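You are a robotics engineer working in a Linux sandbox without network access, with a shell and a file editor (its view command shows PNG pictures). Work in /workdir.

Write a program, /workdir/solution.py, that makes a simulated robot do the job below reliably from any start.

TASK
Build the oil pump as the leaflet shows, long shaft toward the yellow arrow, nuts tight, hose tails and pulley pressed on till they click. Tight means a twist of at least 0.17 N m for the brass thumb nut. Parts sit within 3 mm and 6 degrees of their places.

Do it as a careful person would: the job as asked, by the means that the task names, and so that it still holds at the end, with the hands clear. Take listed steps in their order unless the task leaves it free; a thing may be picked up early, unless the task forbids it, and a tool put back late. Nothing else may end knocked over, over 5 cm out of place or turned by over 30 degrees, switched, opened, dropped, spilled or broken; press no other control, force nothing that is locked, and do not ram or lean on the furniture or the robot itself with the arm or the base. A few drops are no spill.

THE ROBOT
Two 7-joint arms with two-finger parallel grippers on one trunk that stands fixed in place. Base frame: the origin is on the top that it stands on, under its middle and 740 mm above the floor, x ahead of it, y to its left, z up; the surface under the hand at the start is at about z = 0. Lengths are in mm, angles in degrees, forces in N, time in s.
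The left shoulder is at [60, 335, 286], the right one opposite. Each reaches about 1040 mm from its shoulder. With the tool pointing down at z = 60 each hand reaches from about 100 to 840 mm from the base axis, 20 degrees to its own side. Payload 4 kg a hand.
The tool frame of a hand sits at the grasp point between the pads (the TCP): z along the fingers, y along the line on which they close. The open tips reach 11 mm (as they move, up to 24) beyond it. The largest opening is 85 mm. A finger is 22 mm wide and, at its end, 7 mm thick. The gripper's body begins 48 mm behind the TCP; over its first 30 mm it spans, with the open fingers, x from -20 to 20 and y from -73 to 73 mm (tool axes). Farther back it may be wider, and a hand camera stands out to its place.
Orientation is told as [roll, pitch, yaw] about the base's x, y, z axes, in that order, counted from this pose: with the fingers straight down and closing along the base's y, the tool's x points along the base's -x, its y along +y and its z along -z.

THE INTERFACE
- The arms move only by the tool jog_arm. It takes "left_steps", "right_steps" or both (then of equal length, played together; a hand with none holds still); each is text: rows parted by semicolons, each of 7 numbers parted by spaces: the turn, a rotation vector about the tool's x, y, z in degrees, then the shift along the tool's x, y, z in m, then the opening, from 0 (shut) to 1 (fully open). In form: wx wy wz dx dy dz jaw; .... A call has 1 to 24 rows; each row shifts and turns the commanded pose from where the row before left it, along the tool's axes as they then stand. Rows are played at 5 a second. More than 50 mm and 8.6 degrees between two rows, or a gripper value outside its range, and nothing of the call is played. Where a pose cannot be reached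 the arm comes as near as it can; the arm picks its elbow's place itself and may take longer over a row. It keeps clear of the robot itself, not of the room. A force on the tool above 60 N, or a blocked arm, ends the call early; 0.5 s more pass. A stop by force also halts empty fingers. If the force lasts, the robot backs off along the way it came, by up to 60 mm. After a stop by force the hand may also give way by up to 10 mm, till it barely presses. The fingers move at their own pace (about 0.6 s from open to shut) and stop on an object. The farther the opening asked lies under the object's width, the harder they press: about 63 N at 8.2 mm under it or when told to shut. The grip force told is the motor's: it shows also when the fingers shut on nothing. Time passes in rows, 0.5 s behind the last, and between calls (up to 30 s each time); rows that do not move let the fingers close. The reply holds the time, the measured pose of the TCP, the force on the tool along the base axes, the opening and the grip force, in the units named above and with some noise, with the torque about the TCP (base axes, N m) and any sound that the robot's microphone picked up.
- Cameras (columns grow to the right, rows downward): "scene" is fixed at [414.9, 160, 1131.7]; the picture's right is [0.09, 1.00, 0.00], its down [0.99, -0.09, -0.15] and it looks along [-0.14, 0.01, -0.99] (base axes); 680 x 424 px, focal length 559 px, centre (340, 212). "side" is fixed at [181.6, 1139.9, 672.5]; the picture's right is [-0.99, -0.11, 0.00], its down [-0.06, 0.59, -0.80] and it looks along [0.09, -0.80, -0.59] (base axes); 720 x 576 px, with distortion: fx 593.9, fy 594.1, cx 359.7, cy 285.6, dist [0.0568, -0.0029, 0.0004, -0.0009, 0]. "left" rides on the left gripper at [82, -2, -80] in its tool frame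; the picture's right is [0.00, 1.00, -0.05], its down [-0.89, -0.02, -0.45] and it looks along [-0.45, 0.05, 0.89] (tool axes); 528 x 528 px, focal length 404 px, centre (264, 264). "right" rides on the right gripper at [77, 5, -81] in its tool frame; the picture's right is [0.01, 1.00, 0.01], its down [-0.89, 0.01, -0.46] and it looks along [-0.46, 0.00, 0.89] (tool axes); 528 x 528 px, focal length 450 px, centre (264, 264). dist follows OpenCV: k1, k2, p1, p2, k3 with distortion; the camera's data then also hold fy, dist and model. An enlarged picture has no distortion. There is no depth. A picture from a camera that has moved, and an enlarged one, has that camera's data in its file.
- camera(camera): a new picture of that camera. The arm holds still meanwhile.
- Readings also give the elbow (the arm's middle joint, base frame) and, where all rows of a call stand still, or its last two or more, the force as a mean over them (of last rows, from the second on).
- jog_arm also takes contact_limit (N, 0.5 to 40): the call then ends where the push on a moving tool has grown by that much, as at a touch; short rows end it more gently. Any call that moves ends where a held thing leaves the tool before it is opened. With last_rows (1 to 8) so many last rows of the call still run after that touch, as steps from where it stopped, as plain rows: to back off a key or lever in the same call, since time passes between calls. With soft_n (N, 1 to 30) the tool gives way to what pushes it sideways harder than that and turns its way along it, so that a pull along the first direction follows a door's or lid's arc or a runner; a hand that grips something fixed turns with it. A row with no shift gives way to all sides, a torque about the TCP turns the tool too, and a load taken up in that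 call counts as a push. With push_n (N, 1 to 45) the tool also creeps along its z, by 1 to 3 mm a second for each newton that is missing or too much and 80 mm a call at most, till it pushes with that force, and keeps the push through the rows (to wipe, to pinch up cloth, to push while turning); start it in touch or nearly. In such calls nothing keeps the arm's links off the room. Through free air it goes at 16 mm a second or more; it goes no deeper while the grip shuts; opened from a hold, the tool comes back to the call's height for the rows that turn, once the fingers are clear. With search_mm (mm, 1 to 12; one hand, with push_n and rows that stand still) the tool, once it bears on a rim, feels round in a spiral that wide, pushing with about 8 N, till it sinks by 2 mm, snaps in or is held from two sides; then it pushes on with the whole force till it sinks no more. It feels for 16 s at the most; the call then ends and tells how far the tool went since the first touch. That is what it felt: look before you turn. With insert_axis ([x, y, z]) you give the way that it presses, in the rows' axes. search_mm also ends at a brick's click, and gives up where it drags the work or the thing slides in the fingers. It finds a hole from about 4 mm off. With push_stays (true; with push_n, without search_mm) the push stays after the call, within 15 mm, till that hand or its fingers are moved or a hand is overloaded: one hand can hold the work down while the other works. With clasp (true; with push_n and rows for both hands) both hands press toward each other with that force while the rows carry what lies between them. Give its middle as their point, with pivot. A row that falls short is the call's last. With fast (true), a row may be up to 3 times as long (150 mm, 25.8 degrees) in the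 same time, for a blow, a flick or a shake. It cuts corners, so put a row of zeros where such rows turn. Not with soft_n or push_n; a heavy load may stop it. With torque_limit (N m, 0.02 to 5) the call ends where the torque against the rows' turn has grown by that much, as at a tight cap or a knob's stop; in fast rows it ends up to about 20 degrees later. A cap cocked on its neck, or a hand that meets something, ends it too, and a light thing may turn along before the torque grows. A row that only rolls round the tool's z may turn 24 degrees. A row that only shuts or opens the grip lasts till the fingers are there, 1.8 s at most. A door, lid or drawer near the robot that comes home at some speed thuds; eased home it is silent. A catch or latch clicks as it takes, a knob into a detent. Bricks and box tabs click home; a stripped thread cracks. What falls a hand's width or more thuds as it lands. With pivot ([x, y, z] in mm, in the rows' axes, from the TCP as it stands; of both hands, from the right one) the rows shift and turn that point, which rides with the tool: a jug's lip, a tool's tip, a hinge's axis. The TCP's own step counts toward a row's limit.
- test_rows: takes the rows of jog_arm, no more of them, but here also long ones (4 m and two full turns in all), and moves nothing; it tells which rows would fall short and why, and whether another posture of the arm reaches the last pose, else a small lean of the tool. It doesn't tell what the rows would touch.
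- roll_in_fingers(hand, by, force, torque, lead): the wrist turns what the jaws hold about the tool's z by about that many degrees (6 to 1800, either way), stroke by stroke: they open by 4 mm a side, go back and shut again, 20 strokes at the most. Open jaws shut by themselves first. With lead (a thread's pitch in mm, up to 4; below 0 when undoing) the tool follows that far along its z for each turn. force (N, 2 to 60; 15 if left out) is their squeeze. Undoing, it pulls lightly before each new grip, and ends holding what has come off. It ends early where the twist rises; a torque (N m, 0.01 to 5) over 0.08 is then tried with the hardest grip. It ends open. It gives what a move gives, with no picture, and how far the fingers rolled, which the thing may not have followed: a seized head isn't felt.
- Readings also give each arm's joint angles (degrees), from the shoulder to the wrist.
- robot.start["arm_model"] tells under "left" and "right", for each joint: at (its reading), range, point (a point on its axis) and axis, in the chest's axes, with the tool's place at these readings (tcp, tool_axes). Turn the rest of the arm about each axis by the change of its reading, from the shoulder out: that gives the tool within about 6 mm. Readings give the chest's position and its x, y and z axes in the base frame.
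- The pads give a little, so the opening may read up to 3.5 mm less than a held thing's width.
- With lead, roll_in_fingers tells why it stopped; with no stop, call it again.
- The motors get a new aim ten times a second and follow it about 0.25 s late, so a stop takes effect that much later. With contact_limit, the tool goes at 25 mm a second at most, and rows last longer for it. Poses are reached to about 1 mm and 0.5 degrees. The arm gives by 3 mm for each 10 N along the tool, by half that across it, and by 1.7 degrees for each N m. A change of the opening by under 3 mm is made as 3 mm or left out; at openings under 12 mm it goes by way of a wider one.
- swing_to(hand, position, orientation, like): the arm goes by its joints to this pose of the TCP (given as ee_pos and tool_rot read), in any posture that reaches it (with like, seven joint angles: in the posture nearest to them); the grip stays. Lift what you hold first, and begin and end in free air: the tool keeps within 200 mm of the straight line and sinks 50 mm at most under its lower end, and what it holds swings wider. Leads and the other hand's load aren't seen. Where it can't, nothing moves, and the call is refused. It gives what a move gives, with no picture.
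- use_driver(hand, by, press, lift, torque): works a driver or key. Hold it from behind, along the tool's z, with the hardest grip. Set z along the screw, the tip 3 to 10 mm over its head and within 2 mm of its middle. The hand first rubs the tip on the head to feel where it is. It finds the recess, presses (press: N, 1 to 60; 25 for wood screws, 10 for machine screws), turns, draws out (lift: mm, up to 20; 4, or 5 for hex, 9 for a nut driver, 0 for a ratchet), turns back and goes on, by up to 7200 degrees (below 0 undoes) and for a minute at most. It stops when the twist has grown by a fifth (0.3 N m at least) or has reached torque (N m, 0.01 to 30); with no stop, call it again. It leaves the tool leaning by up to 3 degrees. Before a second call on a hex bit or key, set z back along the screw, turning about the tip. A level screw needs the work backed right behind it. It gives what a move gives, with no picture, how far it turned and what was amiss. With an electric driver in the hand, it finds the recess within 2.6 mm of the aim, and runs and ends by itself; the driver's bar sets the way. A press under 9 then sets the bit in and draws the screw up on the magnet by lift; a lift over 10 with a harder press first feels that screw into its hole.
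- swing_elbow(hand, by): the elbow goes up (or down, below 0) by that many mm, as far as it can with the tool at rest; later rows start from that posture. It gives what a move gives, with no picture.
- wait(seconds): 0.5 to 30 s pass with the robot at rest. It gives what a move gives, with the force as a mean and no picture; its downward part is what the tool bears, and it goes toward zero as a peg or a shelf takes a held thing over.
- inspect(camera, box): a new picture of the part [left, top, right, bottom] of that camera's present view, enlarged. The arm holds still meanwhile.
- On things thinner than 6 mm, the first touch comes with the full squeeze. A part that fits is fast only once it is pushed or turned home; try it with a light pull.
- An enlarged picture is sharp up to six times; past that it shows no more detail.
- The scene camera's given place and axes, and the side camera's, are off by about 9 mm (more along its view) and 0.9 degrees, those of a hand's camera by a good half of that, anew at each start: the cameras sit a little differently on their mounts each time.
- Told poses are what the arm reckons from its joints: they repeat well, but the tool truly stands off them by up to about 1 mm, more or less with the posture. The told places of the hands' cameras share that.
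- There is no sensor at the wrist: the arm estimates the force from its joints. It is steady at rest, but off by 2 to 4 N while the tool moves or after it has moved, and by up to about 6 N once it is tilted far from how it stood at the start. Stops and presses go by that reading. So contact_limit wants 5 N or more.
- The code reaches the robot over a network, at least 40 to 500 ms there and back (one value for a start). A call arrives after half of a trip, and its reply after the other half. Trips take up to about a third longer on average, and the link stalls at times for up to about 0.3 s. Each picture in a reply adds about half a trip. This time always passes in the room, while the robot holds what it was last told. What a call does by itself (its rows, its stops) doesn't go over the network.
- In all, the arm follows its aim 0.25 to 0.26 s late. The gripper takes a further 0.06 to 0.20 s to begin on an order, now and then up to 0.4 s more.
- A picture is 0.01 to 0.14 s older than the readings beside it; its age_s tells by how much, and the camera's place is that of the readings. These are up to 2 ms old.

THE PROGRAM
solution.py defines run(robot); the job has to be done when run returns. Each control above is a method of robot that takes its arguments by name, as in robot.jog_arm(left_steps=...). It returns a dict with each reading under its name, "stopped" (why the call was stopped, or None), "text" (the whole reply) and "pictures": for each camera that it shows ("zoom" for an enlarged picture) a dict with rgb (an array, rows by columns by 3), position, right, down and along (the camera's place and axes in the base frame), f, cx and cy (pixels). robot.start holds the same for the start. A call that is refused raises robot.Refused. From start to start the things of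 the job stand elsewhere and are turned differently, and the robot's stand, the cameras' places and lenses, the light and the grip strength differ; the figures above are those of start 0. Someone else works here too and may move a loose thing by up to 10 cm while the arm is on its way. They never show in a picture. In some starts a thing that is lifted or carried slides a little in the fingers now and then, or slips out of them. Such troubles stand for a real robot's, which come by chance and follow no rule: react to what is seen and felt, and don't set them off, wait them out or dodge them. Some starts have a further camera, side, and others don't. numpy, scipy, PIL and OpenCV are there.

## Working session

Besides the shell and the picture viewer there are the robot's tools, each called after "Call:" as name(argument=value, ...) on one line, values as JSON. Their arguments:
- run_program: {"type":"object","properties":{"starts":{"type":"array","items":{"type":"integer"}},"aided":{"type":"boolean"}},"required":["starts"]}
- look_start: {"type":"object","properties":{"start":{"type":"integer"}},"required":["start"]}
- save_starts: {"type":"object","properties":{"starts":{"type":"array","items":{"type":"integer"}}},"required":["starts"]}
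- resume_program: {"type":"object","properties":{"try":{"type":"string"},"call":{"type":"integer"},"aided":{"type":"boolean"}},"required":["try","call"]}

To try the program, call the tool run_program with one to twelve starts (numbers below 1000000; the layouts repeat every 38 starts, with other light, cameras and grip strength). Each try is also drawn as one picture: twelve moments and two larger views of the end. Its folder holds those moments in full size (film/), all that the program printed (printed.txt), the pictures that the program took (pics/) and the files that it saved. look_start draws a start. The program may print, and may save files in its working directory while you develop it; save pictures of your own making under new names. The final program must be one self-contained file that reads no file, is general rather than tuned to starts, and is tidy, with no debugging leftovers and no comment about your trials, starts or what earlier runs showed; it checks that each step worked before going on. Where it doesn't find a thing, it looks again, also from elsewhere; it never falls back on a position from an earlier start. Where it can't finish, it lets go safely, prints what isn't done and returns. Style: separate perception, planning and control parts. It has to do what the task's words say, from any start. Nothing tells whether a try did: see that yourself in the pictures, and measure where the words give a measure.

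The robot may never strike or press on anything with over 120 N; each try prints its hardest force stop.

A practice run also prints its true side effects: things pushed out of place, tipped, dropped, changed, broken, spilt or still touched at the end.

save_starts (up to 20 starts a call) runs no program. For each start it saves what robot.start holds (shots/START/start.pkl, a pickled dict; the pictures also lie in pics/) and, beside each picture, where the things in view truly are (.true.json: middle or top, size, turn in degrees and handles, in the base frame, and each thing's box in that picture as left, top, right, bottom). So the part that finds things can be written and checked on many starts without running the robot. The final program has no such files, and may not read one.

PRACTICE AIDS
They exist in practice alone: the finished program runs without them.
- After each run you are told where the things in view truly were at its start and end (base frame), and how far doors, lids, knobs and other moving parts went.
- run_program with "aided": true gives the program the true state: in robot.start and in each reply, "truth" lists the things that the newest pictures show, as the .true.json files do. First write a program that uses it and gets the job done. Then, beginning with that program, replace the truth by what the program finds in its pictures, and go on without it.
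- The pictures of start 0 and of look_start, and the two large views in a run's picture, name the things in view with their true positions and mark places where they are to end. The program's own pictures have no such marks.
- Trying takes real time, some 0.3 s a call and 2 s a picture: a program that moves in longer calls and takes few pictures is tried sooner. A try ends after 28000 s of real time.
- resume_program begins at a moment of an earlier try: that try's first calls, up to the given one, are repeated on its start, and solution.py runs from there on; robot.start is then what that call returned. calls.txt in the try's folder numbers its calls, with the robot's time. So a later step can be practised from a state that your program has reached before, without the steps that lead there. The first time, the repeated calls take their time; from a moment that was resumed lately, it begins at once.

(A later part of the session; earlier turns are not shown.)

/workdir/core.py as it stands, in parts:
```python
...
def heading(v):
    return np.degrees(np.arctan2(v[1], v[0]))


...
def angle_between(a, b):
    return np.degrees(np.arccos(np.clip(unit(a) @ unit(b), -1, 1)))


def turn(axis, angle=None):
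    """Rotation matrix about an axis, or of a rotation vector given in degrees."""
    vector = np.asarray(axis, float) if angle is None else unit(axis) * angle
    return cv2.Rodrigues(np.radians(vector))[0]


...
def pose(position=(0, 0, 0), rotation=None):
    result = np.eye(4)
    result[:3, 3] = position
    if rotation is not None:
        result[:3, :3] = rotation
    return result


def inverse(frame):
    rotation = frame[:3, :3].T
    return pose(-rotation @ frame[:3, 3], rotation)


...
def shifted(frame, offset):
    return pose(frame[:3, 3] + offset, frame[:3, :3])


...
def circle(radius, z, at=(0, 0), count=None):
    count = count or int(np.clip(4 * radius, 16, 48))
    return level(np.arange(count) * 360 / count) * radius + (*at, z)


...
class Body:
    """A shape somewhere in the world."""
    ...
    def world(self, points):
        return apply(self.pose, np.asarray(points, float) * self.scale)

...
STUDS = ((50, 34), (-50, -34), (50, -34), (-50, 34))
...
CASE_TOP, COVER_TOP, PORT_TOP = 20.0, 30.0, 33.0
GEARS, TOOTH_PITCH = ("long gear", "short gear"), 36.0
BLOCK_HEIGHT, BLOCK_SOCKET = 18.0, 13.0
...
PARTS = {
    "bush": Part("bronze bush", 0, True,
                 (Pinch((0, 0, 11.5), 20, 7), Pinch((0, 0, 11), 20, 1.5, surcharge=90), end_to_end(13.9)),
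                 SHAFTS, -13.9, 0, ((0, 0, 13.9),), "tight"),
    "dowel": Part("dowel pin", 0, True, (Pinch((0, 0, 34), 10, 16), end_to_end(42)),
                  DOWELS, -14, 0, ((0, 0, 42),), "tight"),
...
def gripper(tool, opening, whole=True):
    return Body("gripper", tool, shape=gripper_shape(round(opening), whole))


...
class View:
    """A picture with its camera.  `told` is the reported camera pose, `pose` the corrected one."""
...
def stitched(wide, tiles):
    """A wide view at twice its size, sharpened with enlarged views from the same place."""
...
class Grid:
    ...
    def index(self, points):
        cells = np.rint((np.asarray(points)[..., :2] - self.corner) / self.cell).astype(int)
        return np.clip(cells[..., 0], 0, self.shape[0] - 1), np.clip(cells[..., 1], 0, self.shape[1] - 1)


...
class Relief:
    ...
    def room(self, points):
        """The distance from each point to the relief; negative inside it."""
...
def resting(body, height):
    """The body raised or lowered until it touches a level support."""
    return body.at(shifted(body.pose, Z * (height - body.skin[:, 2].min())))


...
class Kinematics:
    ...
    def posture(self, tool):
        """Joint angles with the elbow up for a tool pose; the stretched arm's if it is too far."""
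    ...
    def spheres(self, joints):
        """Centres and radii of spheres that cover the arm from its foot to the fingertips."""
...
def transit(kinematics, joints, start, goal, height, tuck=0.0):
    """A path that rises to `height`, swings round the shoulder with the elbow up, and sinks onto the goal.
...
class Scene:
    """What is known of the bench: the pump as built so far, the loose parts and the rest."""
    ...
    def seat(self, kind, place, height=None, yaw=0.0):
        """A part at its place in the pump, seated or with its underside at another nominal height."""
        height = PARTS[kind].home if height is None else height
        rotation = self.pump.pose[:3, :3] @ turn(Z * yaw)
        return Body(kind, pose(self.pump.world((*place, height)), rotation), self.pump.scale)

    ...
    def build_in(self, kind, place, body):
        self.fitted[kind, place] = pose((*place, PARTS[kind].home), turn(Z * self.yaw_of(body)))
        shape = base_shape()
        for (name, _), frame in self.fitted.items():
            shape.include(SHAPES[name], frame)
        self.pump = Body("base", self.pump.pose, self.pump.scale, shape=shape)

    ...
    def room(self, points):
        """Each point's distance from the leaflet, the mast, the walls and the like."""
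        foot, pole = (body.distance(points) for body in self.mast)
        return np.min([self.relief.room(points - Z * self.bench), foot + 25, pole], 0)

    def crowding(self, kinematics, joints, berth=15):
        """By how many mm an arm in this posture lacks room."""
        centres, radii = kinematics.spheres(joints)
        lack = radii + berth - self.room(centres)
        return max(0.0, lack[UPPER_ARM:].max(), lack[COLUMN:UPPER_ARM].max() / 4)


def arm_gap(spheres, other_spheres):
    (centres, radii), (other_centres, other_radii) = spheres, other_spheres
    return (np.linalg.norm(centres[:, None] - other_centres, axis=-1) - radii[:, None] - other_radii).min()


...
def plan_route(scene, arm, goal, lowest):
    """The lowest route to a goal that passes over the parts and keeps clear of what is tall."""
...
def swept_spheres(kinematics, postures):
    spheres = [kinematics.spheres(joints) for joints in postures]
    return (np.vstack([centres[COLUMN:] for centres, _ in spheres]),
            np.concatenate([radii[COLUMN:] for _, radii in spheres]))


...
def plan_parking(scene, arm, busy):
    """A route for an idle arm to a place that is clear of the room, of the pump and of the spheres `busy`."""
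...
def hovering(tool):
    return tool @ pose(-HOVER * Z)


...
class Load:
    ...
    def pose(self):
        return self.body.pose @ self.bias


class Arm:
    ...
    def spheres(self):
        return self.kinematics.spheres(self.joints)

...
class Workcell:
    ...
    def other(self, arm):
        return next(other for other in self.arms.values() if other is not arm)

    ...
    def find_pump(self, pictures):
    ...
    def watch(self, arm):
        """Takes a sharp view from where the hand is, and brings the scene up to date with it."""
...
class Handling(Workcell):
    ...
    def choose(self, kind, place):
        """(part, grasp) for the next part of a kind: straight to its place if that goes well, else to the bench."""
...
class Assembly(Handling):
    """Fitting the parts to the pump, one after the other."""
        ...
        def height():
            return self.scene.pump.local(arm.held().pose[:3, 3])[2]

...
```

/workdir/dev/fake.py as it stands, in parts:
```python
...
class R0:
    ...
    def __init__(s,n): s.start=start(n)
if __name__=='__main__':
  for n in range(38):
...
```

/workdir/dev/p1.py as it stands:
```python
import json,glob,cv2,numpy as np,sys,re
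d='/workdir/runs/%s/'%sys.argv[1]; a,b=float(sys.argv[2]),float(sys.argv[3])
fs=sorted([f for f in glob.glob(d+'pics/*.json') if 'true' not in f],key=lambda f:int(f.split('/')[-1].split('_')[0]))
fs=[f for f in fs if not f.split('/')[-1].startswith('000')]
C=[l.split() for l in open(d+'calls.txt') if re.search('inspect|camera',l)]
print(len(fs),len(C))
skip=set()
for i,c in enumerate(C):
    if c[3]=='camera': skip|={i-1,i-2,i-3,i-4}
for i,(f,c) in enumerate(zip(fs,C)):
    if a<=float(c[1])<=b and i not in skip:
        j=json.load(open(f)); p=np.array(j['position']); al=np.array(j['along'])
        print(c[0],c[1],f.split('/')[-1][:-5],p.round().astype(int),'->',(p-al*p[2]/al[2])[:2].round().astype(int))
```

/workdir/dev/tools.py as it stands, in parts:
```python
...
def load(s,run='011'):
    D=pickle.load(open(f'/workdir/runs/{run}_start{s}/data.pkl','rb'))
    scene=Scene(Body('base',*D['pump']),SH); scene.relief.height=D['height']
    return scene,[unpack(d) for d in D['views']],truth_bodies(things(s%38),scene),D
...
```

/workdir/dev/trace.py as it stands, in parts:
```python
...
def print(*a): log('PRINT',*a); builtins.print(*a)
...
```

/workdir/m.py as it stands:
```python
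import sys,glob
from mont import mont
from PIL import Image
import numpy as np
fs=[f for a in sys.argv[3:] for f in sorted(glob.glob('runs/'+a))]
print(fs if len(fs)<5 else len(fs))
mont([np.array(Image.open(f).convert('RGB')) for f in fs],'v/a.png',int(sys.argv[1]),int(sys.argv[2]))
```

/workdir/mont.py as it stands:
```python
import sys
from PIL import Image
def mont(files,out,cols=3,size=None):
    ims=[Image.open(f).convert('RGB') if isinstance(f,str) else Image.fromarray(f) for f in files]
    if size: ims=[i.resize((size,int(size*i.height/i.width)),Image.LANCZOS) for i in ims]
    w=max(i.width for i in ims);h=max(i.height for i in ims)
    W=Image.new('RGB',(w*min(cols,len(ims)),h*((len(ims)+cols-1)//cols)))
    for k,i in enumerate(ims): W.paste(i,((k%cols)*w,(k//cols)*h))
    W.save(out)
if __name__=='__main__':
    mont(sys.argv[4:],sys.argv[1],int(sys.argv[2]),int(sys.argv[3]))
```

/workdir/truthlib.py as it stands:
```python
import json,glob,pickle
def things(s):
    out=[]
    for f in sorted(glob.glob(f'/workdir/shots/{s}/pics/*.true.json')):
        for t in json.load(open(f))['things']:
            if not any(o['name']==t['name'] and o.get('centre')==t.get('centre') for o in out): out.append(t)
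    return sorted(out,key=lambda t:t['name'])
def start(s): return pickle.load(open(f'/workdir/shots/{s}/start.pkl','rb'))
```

View /workdir/v/a.png

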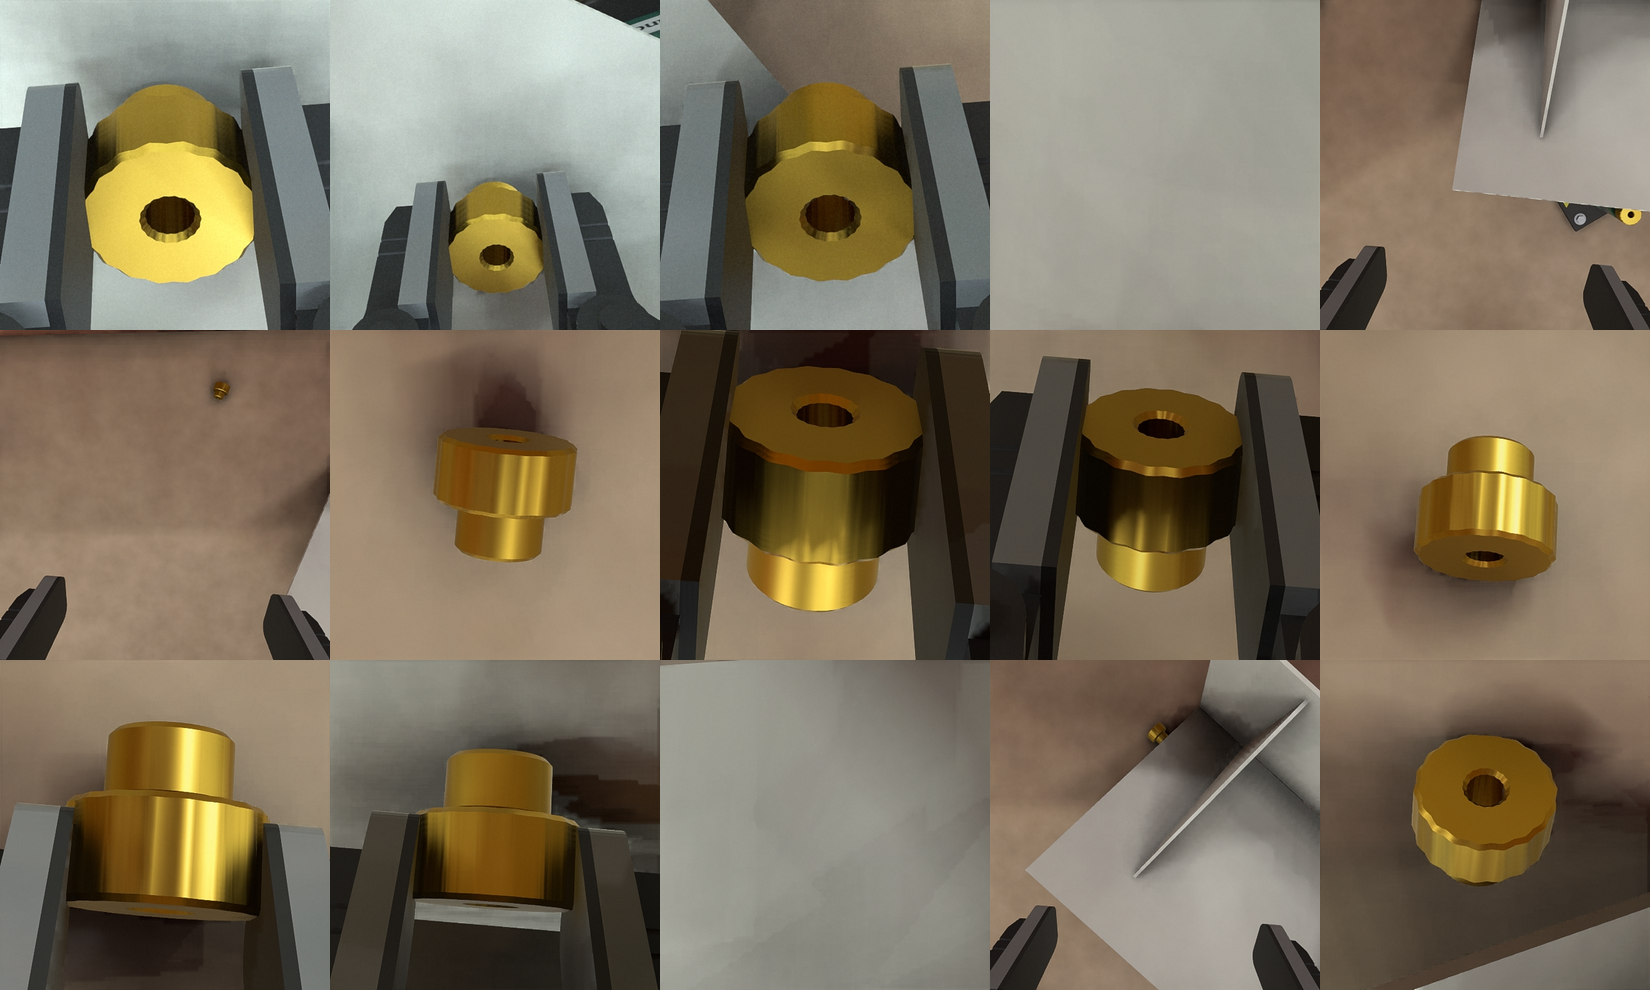

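```bash
cd /workdir && python3 m.py 4 400 035_start2044/pics/{117_left,667_right,700_right,702_zoom,706_zoom,709_zoom,711_zoom,000_scene}.png >/dev/null; sed -n '637,660p' runs/035_start2044/calls.txt | sed 's/ s / /; s/jog_arm/j/' | tr '\n' ';'; ls runs/035_start2044/pics | grep ^000
```

```text
637 1439.0 camera;638 1441.2 j;639 1445.5 swing_to;640 1446.8 j;641 1448.1 wait;642 1448.4 inspect;643 1448.8 inspect;644 1449.2 inspect;645 1449.6 inspect;646 1450.0 camera;647 1457.6 j;648 1457.9 inspect;649 1460.3 j;650 1463.2 j;651 1464.6 j;652 1464.9 inspect;653 1467.0 j;654 1472.8 j;655 1473.0 inspect;656 1474.6 j;657 1474.9 inspect;658 1476.6 j;659 1478.0 j;660 1483.6 j;000_left.json
000_left.png
000_right.json
000_right.png
000_scene.json
000_scene.png
000_side.json
000_side.png
```

View /workdir/v/a.png

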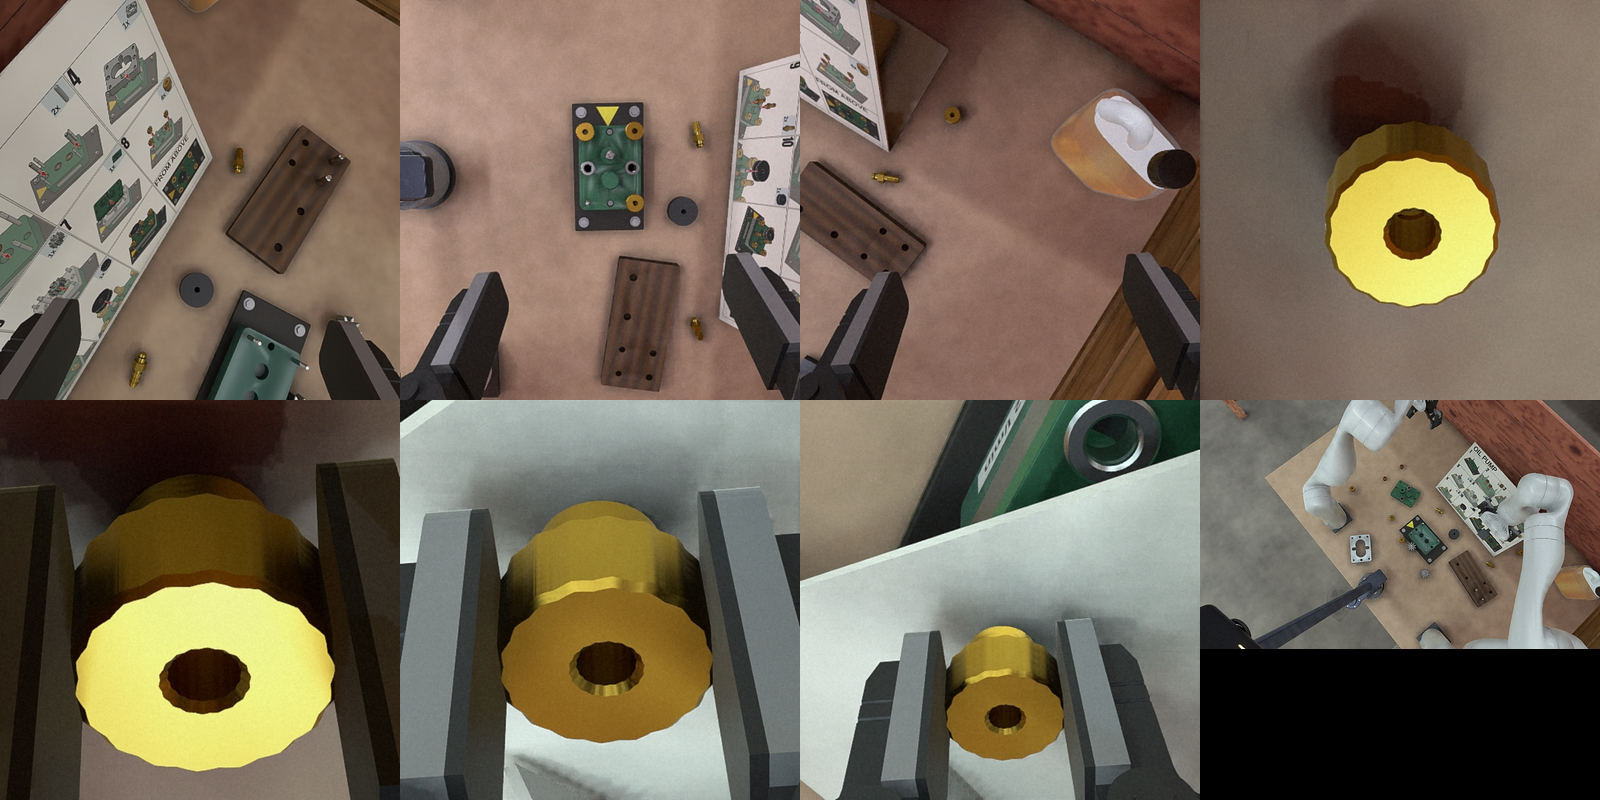

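Call:
save_starts(starts=[2044,2048])

```text
shots/2044: start.pkl, pics/000_scene.true.json, pics/000_right.true.json, pics/000_left.true.json, pics/000_side.true.json
shots/2048: start.pkl, pics/000_scene.true.json, pics/000_right.true.json, pics/000_left.true.json, pics/000_side.true.json
```

```bash
cd /workdir && export OMP_NUM_THREADS=1; sed -n '/^class View/,/def project/p' src/20_view.py; grep -n "def stitched" -A14 src/20_view.py; grep -n "class Grid" -A20 src/*.py | cut -d- -f3-; sed -n '/^def plan_stroke/,/^def pinch_poses/p' src/50_plan.py | tail -n +12 | head -5; sed -n '/^def trespass_cost/,/^class GraspPlanner/p' src/50_plan.py; cat runs/035_start2044/pics/700_right.json | tr -d ' \n' | cut -c1-400
```

```text
class View:
    """A picture with its camera.  `told` is the reported camera pose, `pose` the corrected one."""

    def __init__(self, picture, correction=None):
        self.rgb = np.ascontiguousarray(picture["rgb"], np.uint8)
        self.f = float(picture["f"])
        self.centre = np.array([picture["cx"], picture["cy"]], float) - 0.5
        self.radial = float(picture["dist"][0]) if picture.get("dist") is not None else 0.0
        u, _, vt = np.linalg.svd(np.column_stack([picture[k] for k in ("right", "down", "along")]))
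        self.told = pose(picture["position"], u @ vt)
        self.pose = self.told if correction is None else self.told @ correction
        self.usable = np.ones(self.rgb.shape[:2], bool)
        self._smooth = {}

    @property
    def eye(self):
        return self.pose[:3, 3]

    def seen_from(self, camera):
        """The same picture with another camera pose."""
        other = copy.copy(self)
        other.pose = camera
        return other

    def marked(self, mask):
        """The same view with a mask's outline made plain."""
        other = copy.copy(self)
        other.rgb, other._smooth = self.rgb.copy(), {}
        other.rgb[mask, 2] = 255
        return other

    def project(self, points):
99:def stitched(wide, tiles):
100-    """A wide view at twice its size, sharpened with enlarged views from the same place."""
101-    view = copy.copy(wide)
102-    view.rgb = cv2.resize(wide.rgb, None, fx=2, fy=2, interpolation=cv2.INTER_CUBIC)
103-    view.f, view.centre = 2 * wide.f, 2 * wide.centre + 0.5
104-    view.usable, view._smooth = np.ones(view.rgb.shape[:2], bool), {}
105-    size = view.usable.shape[::-1]
106-    total, weights = np.float32(0.01) * view.rgb, np.float32(0.01)
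107-    for tile in tiles:
108-        corners = np.float32(list(itertools.product(*((0, side) for side in tile.usable.shape[::-1]))))
109-        warp = cv2.getPerspectiveTransform(corners, np.float32(view.project(view.eye + 1e4 * tile.rays(corners))))
110-        rim = np.minimum(depth_in(np.pad(tile.usable[1:-1, 1:-1], 1)) / 12, 1)
111-        weight, patch = (cv2.warpPerspective(layer, warp, size) for layer in (rim, tile.rgb))
112-        exposure = np.float32(view.rgb[weight > 0].mean(0) / patch[weight > 0].mean(0))
113-        total += patch * exposure * weight[..., None]
src/20_view.py:119:class Grid:
    """Square cells over the part of the base plane that the arms can reach."""

    def __init__(self, cell):
        self.cell = cell
        self.corner = np.array([-250.0, -1100.0])
        x, y = np.arange(-250, 1200, cell), np.arange(-1100, 1100, cell)
        self.xy = np.stack(np.meshgrid(x, y, indexing="ij"), -1).astype(float)
        self.shape = self.xy.shape[:2]

    def points(self, z):
        return np.concatenate([self.xy, np.full(self.shape + (1,), float(z))], -1)

    def index(self, points):
        cells = np.rint((np.asarray(points)[..., :2] - self.corner) / self.cell).astype(int)
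        return np.clip(cells[..., 0], 0, self.shape[0] - 1), np.clip(cells[..., 1], 0, self.shape[1] - 1)


def is_green(rgb):
    r, g, b = np.moveaxis(np.asarray(rgb, np.float32), -1, 0)
    return (g > 1.18 * r + 4) & (g > 0.92 * b)
                break
            angle += way
        ends.append(angle)
    return ends

def trespass_cost(kinematics, tool):
    distance = kinematics.trespass(tool)
    return np.inf if distance < 150 else max(0.0, 300 - distance) / 10


def room_cost(room):
    return np.inf if room < 0.5 else 40 / room


def crowding_cost(scene, arm, tool):
    crowding = scene.crowding(arm.kinematics, arm.kinematics.posture(tool))
    return crowding / 3 + crowding ** 2 / 15


def nothing_more():
    return 0.0


def hovering(tool):
    return tool @ pose(-HOVER * Z)


@dataclass
class Grasp:
    cost: float
    arm: object = None
    body: Body = None
    tool: np.ndarray = None   # the tool's pose when it grips
    width: float = 0.0
    opening: float = WIDEST
    direct: bool = False      # whether it leads to the part's seat


def carried_over(tool, planned, seen):
    """A tool pose on a part, moved to where the part is now seen; only a flange's turn about its axis counts."""
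    rotation = seen.pose[:3, :3] @ planned.pose[:3, :3].T
    if PARTS[seen.kind].period < 180:
        rotation = turn_onto(planned.axis, seen.axis)
    return pose(seen.pose[:3, 3], rotation) @ shifted(tool, -planned.pose[:3, 3])


class GraspPlanner:
{"position":[559.9,-409.7,481.0],"right":[0.5001,-0.866,-0.0002],"down":[-0.8611,-0.4973,0.1056],"along":[-0.0915,-0.0526,-0.9944],"f":390.6,"cx":264.0,"cy":264.0,"age_s":0.041}
```

```bash
cd /workdir && export OMP_NUM_THREADS=1; cat > dev/p2.py <<'E'
# rebuild the relief of an unlogged run from its pictures
from fake import *
import json,re
def pic(f):
    j=json.load(open(f)); j['rgb']=cv2.imread(f[:-4]+'png')[...,::-1]; return j
def watches(run):
    fs=sorted([f for f in glob.glob(f'/workdir/runs/{run}/pics/*.json')],key=lambda f:int(f.split('/')[-1].split('_')[0]))
    fs=[f for f in fs if not f.split('/')[-1].startswith('000')]
    for i,f in enumerate(fs):
        if 'zoom' not in f: yield int(f.split('/')[-1].split('_')[0]),f[:-5].split('_')[-1],(lambda i=i,f=f:stitched(View(pic(f)),[View(pic(g)) for g in fs[i-4:i]]))
def tool_of(arm,run,name): return View(pic(f'/workdir/runs/{run}/pics/{name}.json')).pose@inverse(arm.mount)
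def place(arm,tool): arm.pose=arm.aim=tool; arm.joints=arm.kinematics.posture(tool)
def rebuild(run,s,pump,upto,each=None):
    c=Assembly(R0(s))
    for a in c.arms.values(): a.move=lambda *x:None; a.look=lambda a=a:a.lens; a.rest=lambda:None
    c.find_pump(c.robot.start['pictures']); sc=c.scene; sc.pump=pump
    if each: each(c,0,None)
    for a in c.arms.values(): a.pump_pose=pump.pose
    for n,h,mk in watches(run):
        if n>upto: break
        v=mk(); a=c.arms[h]; place(a,v.pose@inverse(a.mount)); a.look_sharply=lambda:v
        o=c.other(a); o.joints=np.zeros(7)
        if n>400: sc.fitted={(k,p):pose((*p,PARTS[k].home)) for k in ('bush','dowel','case','long gear','short gear','cover') for p in PARTS[k].places}
        c.watch(a)
        if each: each(c,n,v)
    return c
def show(sc,paths=()):
    im=cv2.applyColorMap((sc.relief.height/2).astype(np.uint8),cv2.COLORMAP_JET); im[sc.relief.bare]=(200,200,200)
    im=cv2.resize(im,None,fx=4,fy=4,interpolation=cv2.INTER_NEAREST)
    for P in paths:
        for p in P: cv2.circle(im,(int((p[1]+1105)*.4),int((p[0]+255)*.4)),2,(0,0,0),-1)
    return im[::-1,::-1]
if __name__=='__main__':
    run='035_start2044'; ims=[]
    def each(c,n,v):
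        H=c.scene.relief; print(n,[int(H.height[H.grid.index(np.array([x,-230,0]))]) for x in range(480,720,20)])
    c=rebuild(run,2044,Body('base',pose((303.5,13,24.3),turn(Z*91)),.975),700,each); sc=c.scene; a=c.arms['right']
    pickle.dump((sc.relief.height,sc.relief.bench),open('/tmp/r2044.pkl','wb'))
    place(a,shifted(tool_of(a,run,'706_zoom'),25*Z)); a.jaw=0; goal=tool_of(a,run,'709_zoom')
    r=plan_route(sc,a,goal,sc.bench+100); print(r.height,r.tuck,r.crowding,r.cost,'at start',sc.crowding(a.kinematics,a.joints))
    path=transit(a.kinematics,a.joints,a.pose,goal,r.height,r.tuck)
    print([(t[:3,3].round().astype(int).tolist(),round(sc.crowding(a.kinematics,a.kinematics.posture(t)))) for t in path])
    cv2.imwrite('/workdir/v/a.png',show(sc,[[t[:3,3] for t in path]]))
E
cd dev && timeout 500 python3 p2.py
```

```text
0 [300, 300, 300, 300, 300, 500, 500, 500, 500, 500, 500, 500]
69 [300, 300, 300, 300, 300, 500, 500, 500, 500, 500, 500, 500]
78 [300, 300, 300, 300, 300, 500, 500, 500, 500, 500, 500, 500]
87 [0, 300, 300, 300, 300, 300, 300, 500, 500, 500, 500, 500]
98 [0, 300, 300, 300, 300, 300, 300, 500, 500, 500, 500, 500]
109 [0, 300, 300, 300, 300, 300, 300, 500, 500, 500, 500, 500]
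117 [0, 50, 80, 120, 160, 190, 230, 300, 300, 300, 300, 300]
127 [0, 50, 80, 120, 160, 190, 230, 300, 300, 300, 300, 300]
136 [0, 50, 80, 120, 160, 190, 230, 300, 300, 300, 300, 300]
146 [0, 50, 80, 120, 160, 190, 230, 300, 300, 300, 300, 300]
530 [0, 50, 80, 120, 160, 190, 230, 300, 300, 300, 300, 300]
537 [0, 50, 80, 120, 160, 190, 230, 300, 300, 300, 300, 300]
544 [0, 50, 80, 120, 160, 190, 230, 300, 300, 300, 300, 300]
553 [0, 50, 80, 120, 160, 190, 230, 300, 300, 300, 300, 300]
667 [0, 50, 80, 120, 160, 190, 230, 300, 300, 300, 300, 300]
675 [0, 50, 80, 120, 160, 190, 230, 300, 300, 300, 300, 300]
682 [0, 50, 80, 120, 160, 190, 230, 300, 300, 300, 300, 300]
690 [0, 50, 80, 120, 160, 190, 230, 300, 300, 300, 300, 300]
700 [0, 50, 80, 120, 160, 190, 230, 300, 300, 300, 300, 300]
178.26828519881104 0.9 33.148353576660156 58.452659096877326 at start 27.0
[([600, -307, 94], 27), ([600, -307, 138], 26), ([596, -305, 178], 33), ([556, -286, 179], 15), ([516, -269, 180], 6), ([476, -253, 181], 0), ([440, -241, 181], 0), ([409, -230, 182], 0), ([383, -220, 182], 0), ([362, -210, 183], 0), ([346, -200, 183], 0), ([334, -189, 183], 0), ([326, -176, 183], 0), ([320, -162, 183], 0), ([316, -146, 183], 0), ([313, -129, 182], 0), ([309, -111, 182], 0), ([305, -93, 181], 0), ([299, -75, 181], 0), ([290, -59, 180], 0), ([280, -44, 179], 0), ([268, -32, 176], 0), ([268, -32, 132], 0), ([268, -32, 119], 0)]
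```

View /workdir/v/a.png

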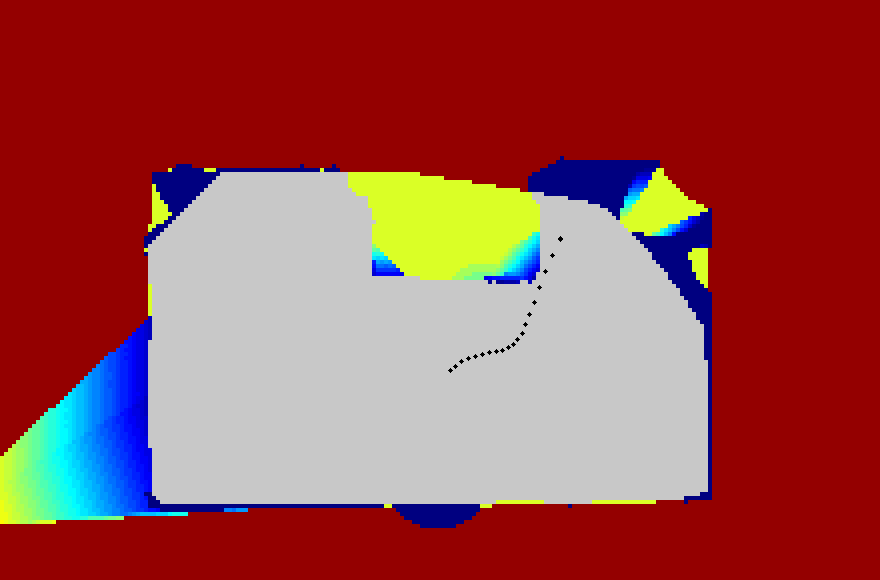

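```bash
cd /workdir; export OMP_NUM_THREADS=1
cat > dev/p3.py <<'E'
from p2 import *
import os
def state(run,s,pump,upto):
    f=f'/tmp/r{s}.pkl'
    if not os.path.exists(f):
        c=rebuild(run,s,pump,upto); pickle.dump((c.scene.relief.height,c.scene.relief.bench),open(f,'wb'))
    c=Assembly(R0(s)); c.scene=sc=Scene(pump,[a.kinematics.shoulder for a in c.arms.values()]); sc.relief.height,sc.relief.bench=pickle.load(open(f,'rb'))
    for a in c.arms.values(): a.pump_pose=pump.pose
    c.search=lambda *a:None
    return c,sc
def exact(sc,tool,jaw=25):
    h=gripper(tool,jaw); return round(float(sc.relief.room(h.world(h.shape.surface)-Z*sc.bench).min()))
def told(sc,a,r):
    path=transit(a.kinematics,a.joints,a.pose,r.goal,r.height,r.tuck)
    print('  route h %.0f tuck %.1f crowd %.0f cost %.0f'%(r.height,r.tuck,r.crowding,r.cost),[exact(sc,t) for t in [a.pose]+path][:12])
if __name__=='__main__':
    run='035_start2044'; c,sc=state(run,2044,Body('base',pose((303.5,13,24.3),turn(Z*91)),.975),700); a=c.arms['right']
    for k in ('bush','dowel','case','long gear','short gear','cover'):
        for p in PARTS[k].places: sc.build_in(k,p,sc.seat(k,p))
    place(a,shifted(tool_of(a,run,'706_zoom'),25*Z)); a.jaw=0; goal=tool_of(a,run,'709_zoom')
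    t=time.time(); told(sc,a,plan_route(sc,a,goal,sc.bench+100)); print('  %.2fs'%(time.time()-t))
    sc.loose=[resting(Body('nut',pose((594,-304,0)),.975),sc.bench)]; place(a,tool_of(a,run,'700_right'))
    t=time.time(); b,g=c.choose('nut',STUDS[3]); print('grasp',g.arm.hand,round(g.cost),g.direct,'heading',round(heading(g.tool[:,0])),'tilt',round(angle_between(g.tool[:3,2],-Z)),exact(sc,g.tool),exact(sc,hovering(g.tool)),'%.1fs'%(time.time()-t))
    told(sc,a,plan_route(sc,a,hovering(g.tool),sc.bench+150)); place(a,shifted(g.tool,25*Z)); told(sc,a,plan_route(sc,a,goal,sc.bench+100))
    run='035_start2048'; c,sc=state(run,2048,Body('base',pose((520,-10,25),turn(Z*-175)),.99),300); L,R=c.arms['left'],c.arms['right']
    place(L,tool_of(L,run,'277_zoom')); hov=tool_of(L,run,'282_zoom')
    place(R,plan_parking(sc,R,swept_spheres(L.kinematics,[L.joints])).goal); print('parked',R.pose[:3,3].round())
    r=plan_route(sc,L,hov,sc.bench+150); t=time.time(); p=plan_parking(sc,R,r.spheres); q=R.kinematics.posture(p.goal)
    print('retreat',p.goal[:3,3].round(),q.round(),'crowd %.0f'%p.crowding,'gap %.0f'%arm_gap(swept_spheres(R.kinematics,[q]),r.spheres),'%.1fs'%(time.time()-t))
    cv2.imwrite('/workdir/v/a.png',show(sc,[r.spheres[0][::7]]))
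E
cd dev && timeout 560 python3 p3.py
```

```text
  route h 135 tuck 0.9 crowd 29 cost 53 [-20, -20, -14, -10, 10, 28, 30, 24, 33, 52, 70, 76]
  0.44s
grasp right 90 True heading -15 tilt 0 -20 -20 0.6s
  route h 142 tuck 0.0 crowd 27 cost 27 [107, 88, 73, 58, 50, 42, 32, 10, -20, -20]
  route h 210 tuck 0.9 crowd 27 cost 53 [-20, -20, -20, -20, -10, 10, 10, 42, 44, 62, 73, 94]
parked [ 282. -270.  370.]
retreat [ 427. -232.  370.] [15.  9.  0. 85.  0. 86. 80.] crowd 0 gap -24 0.1s
```

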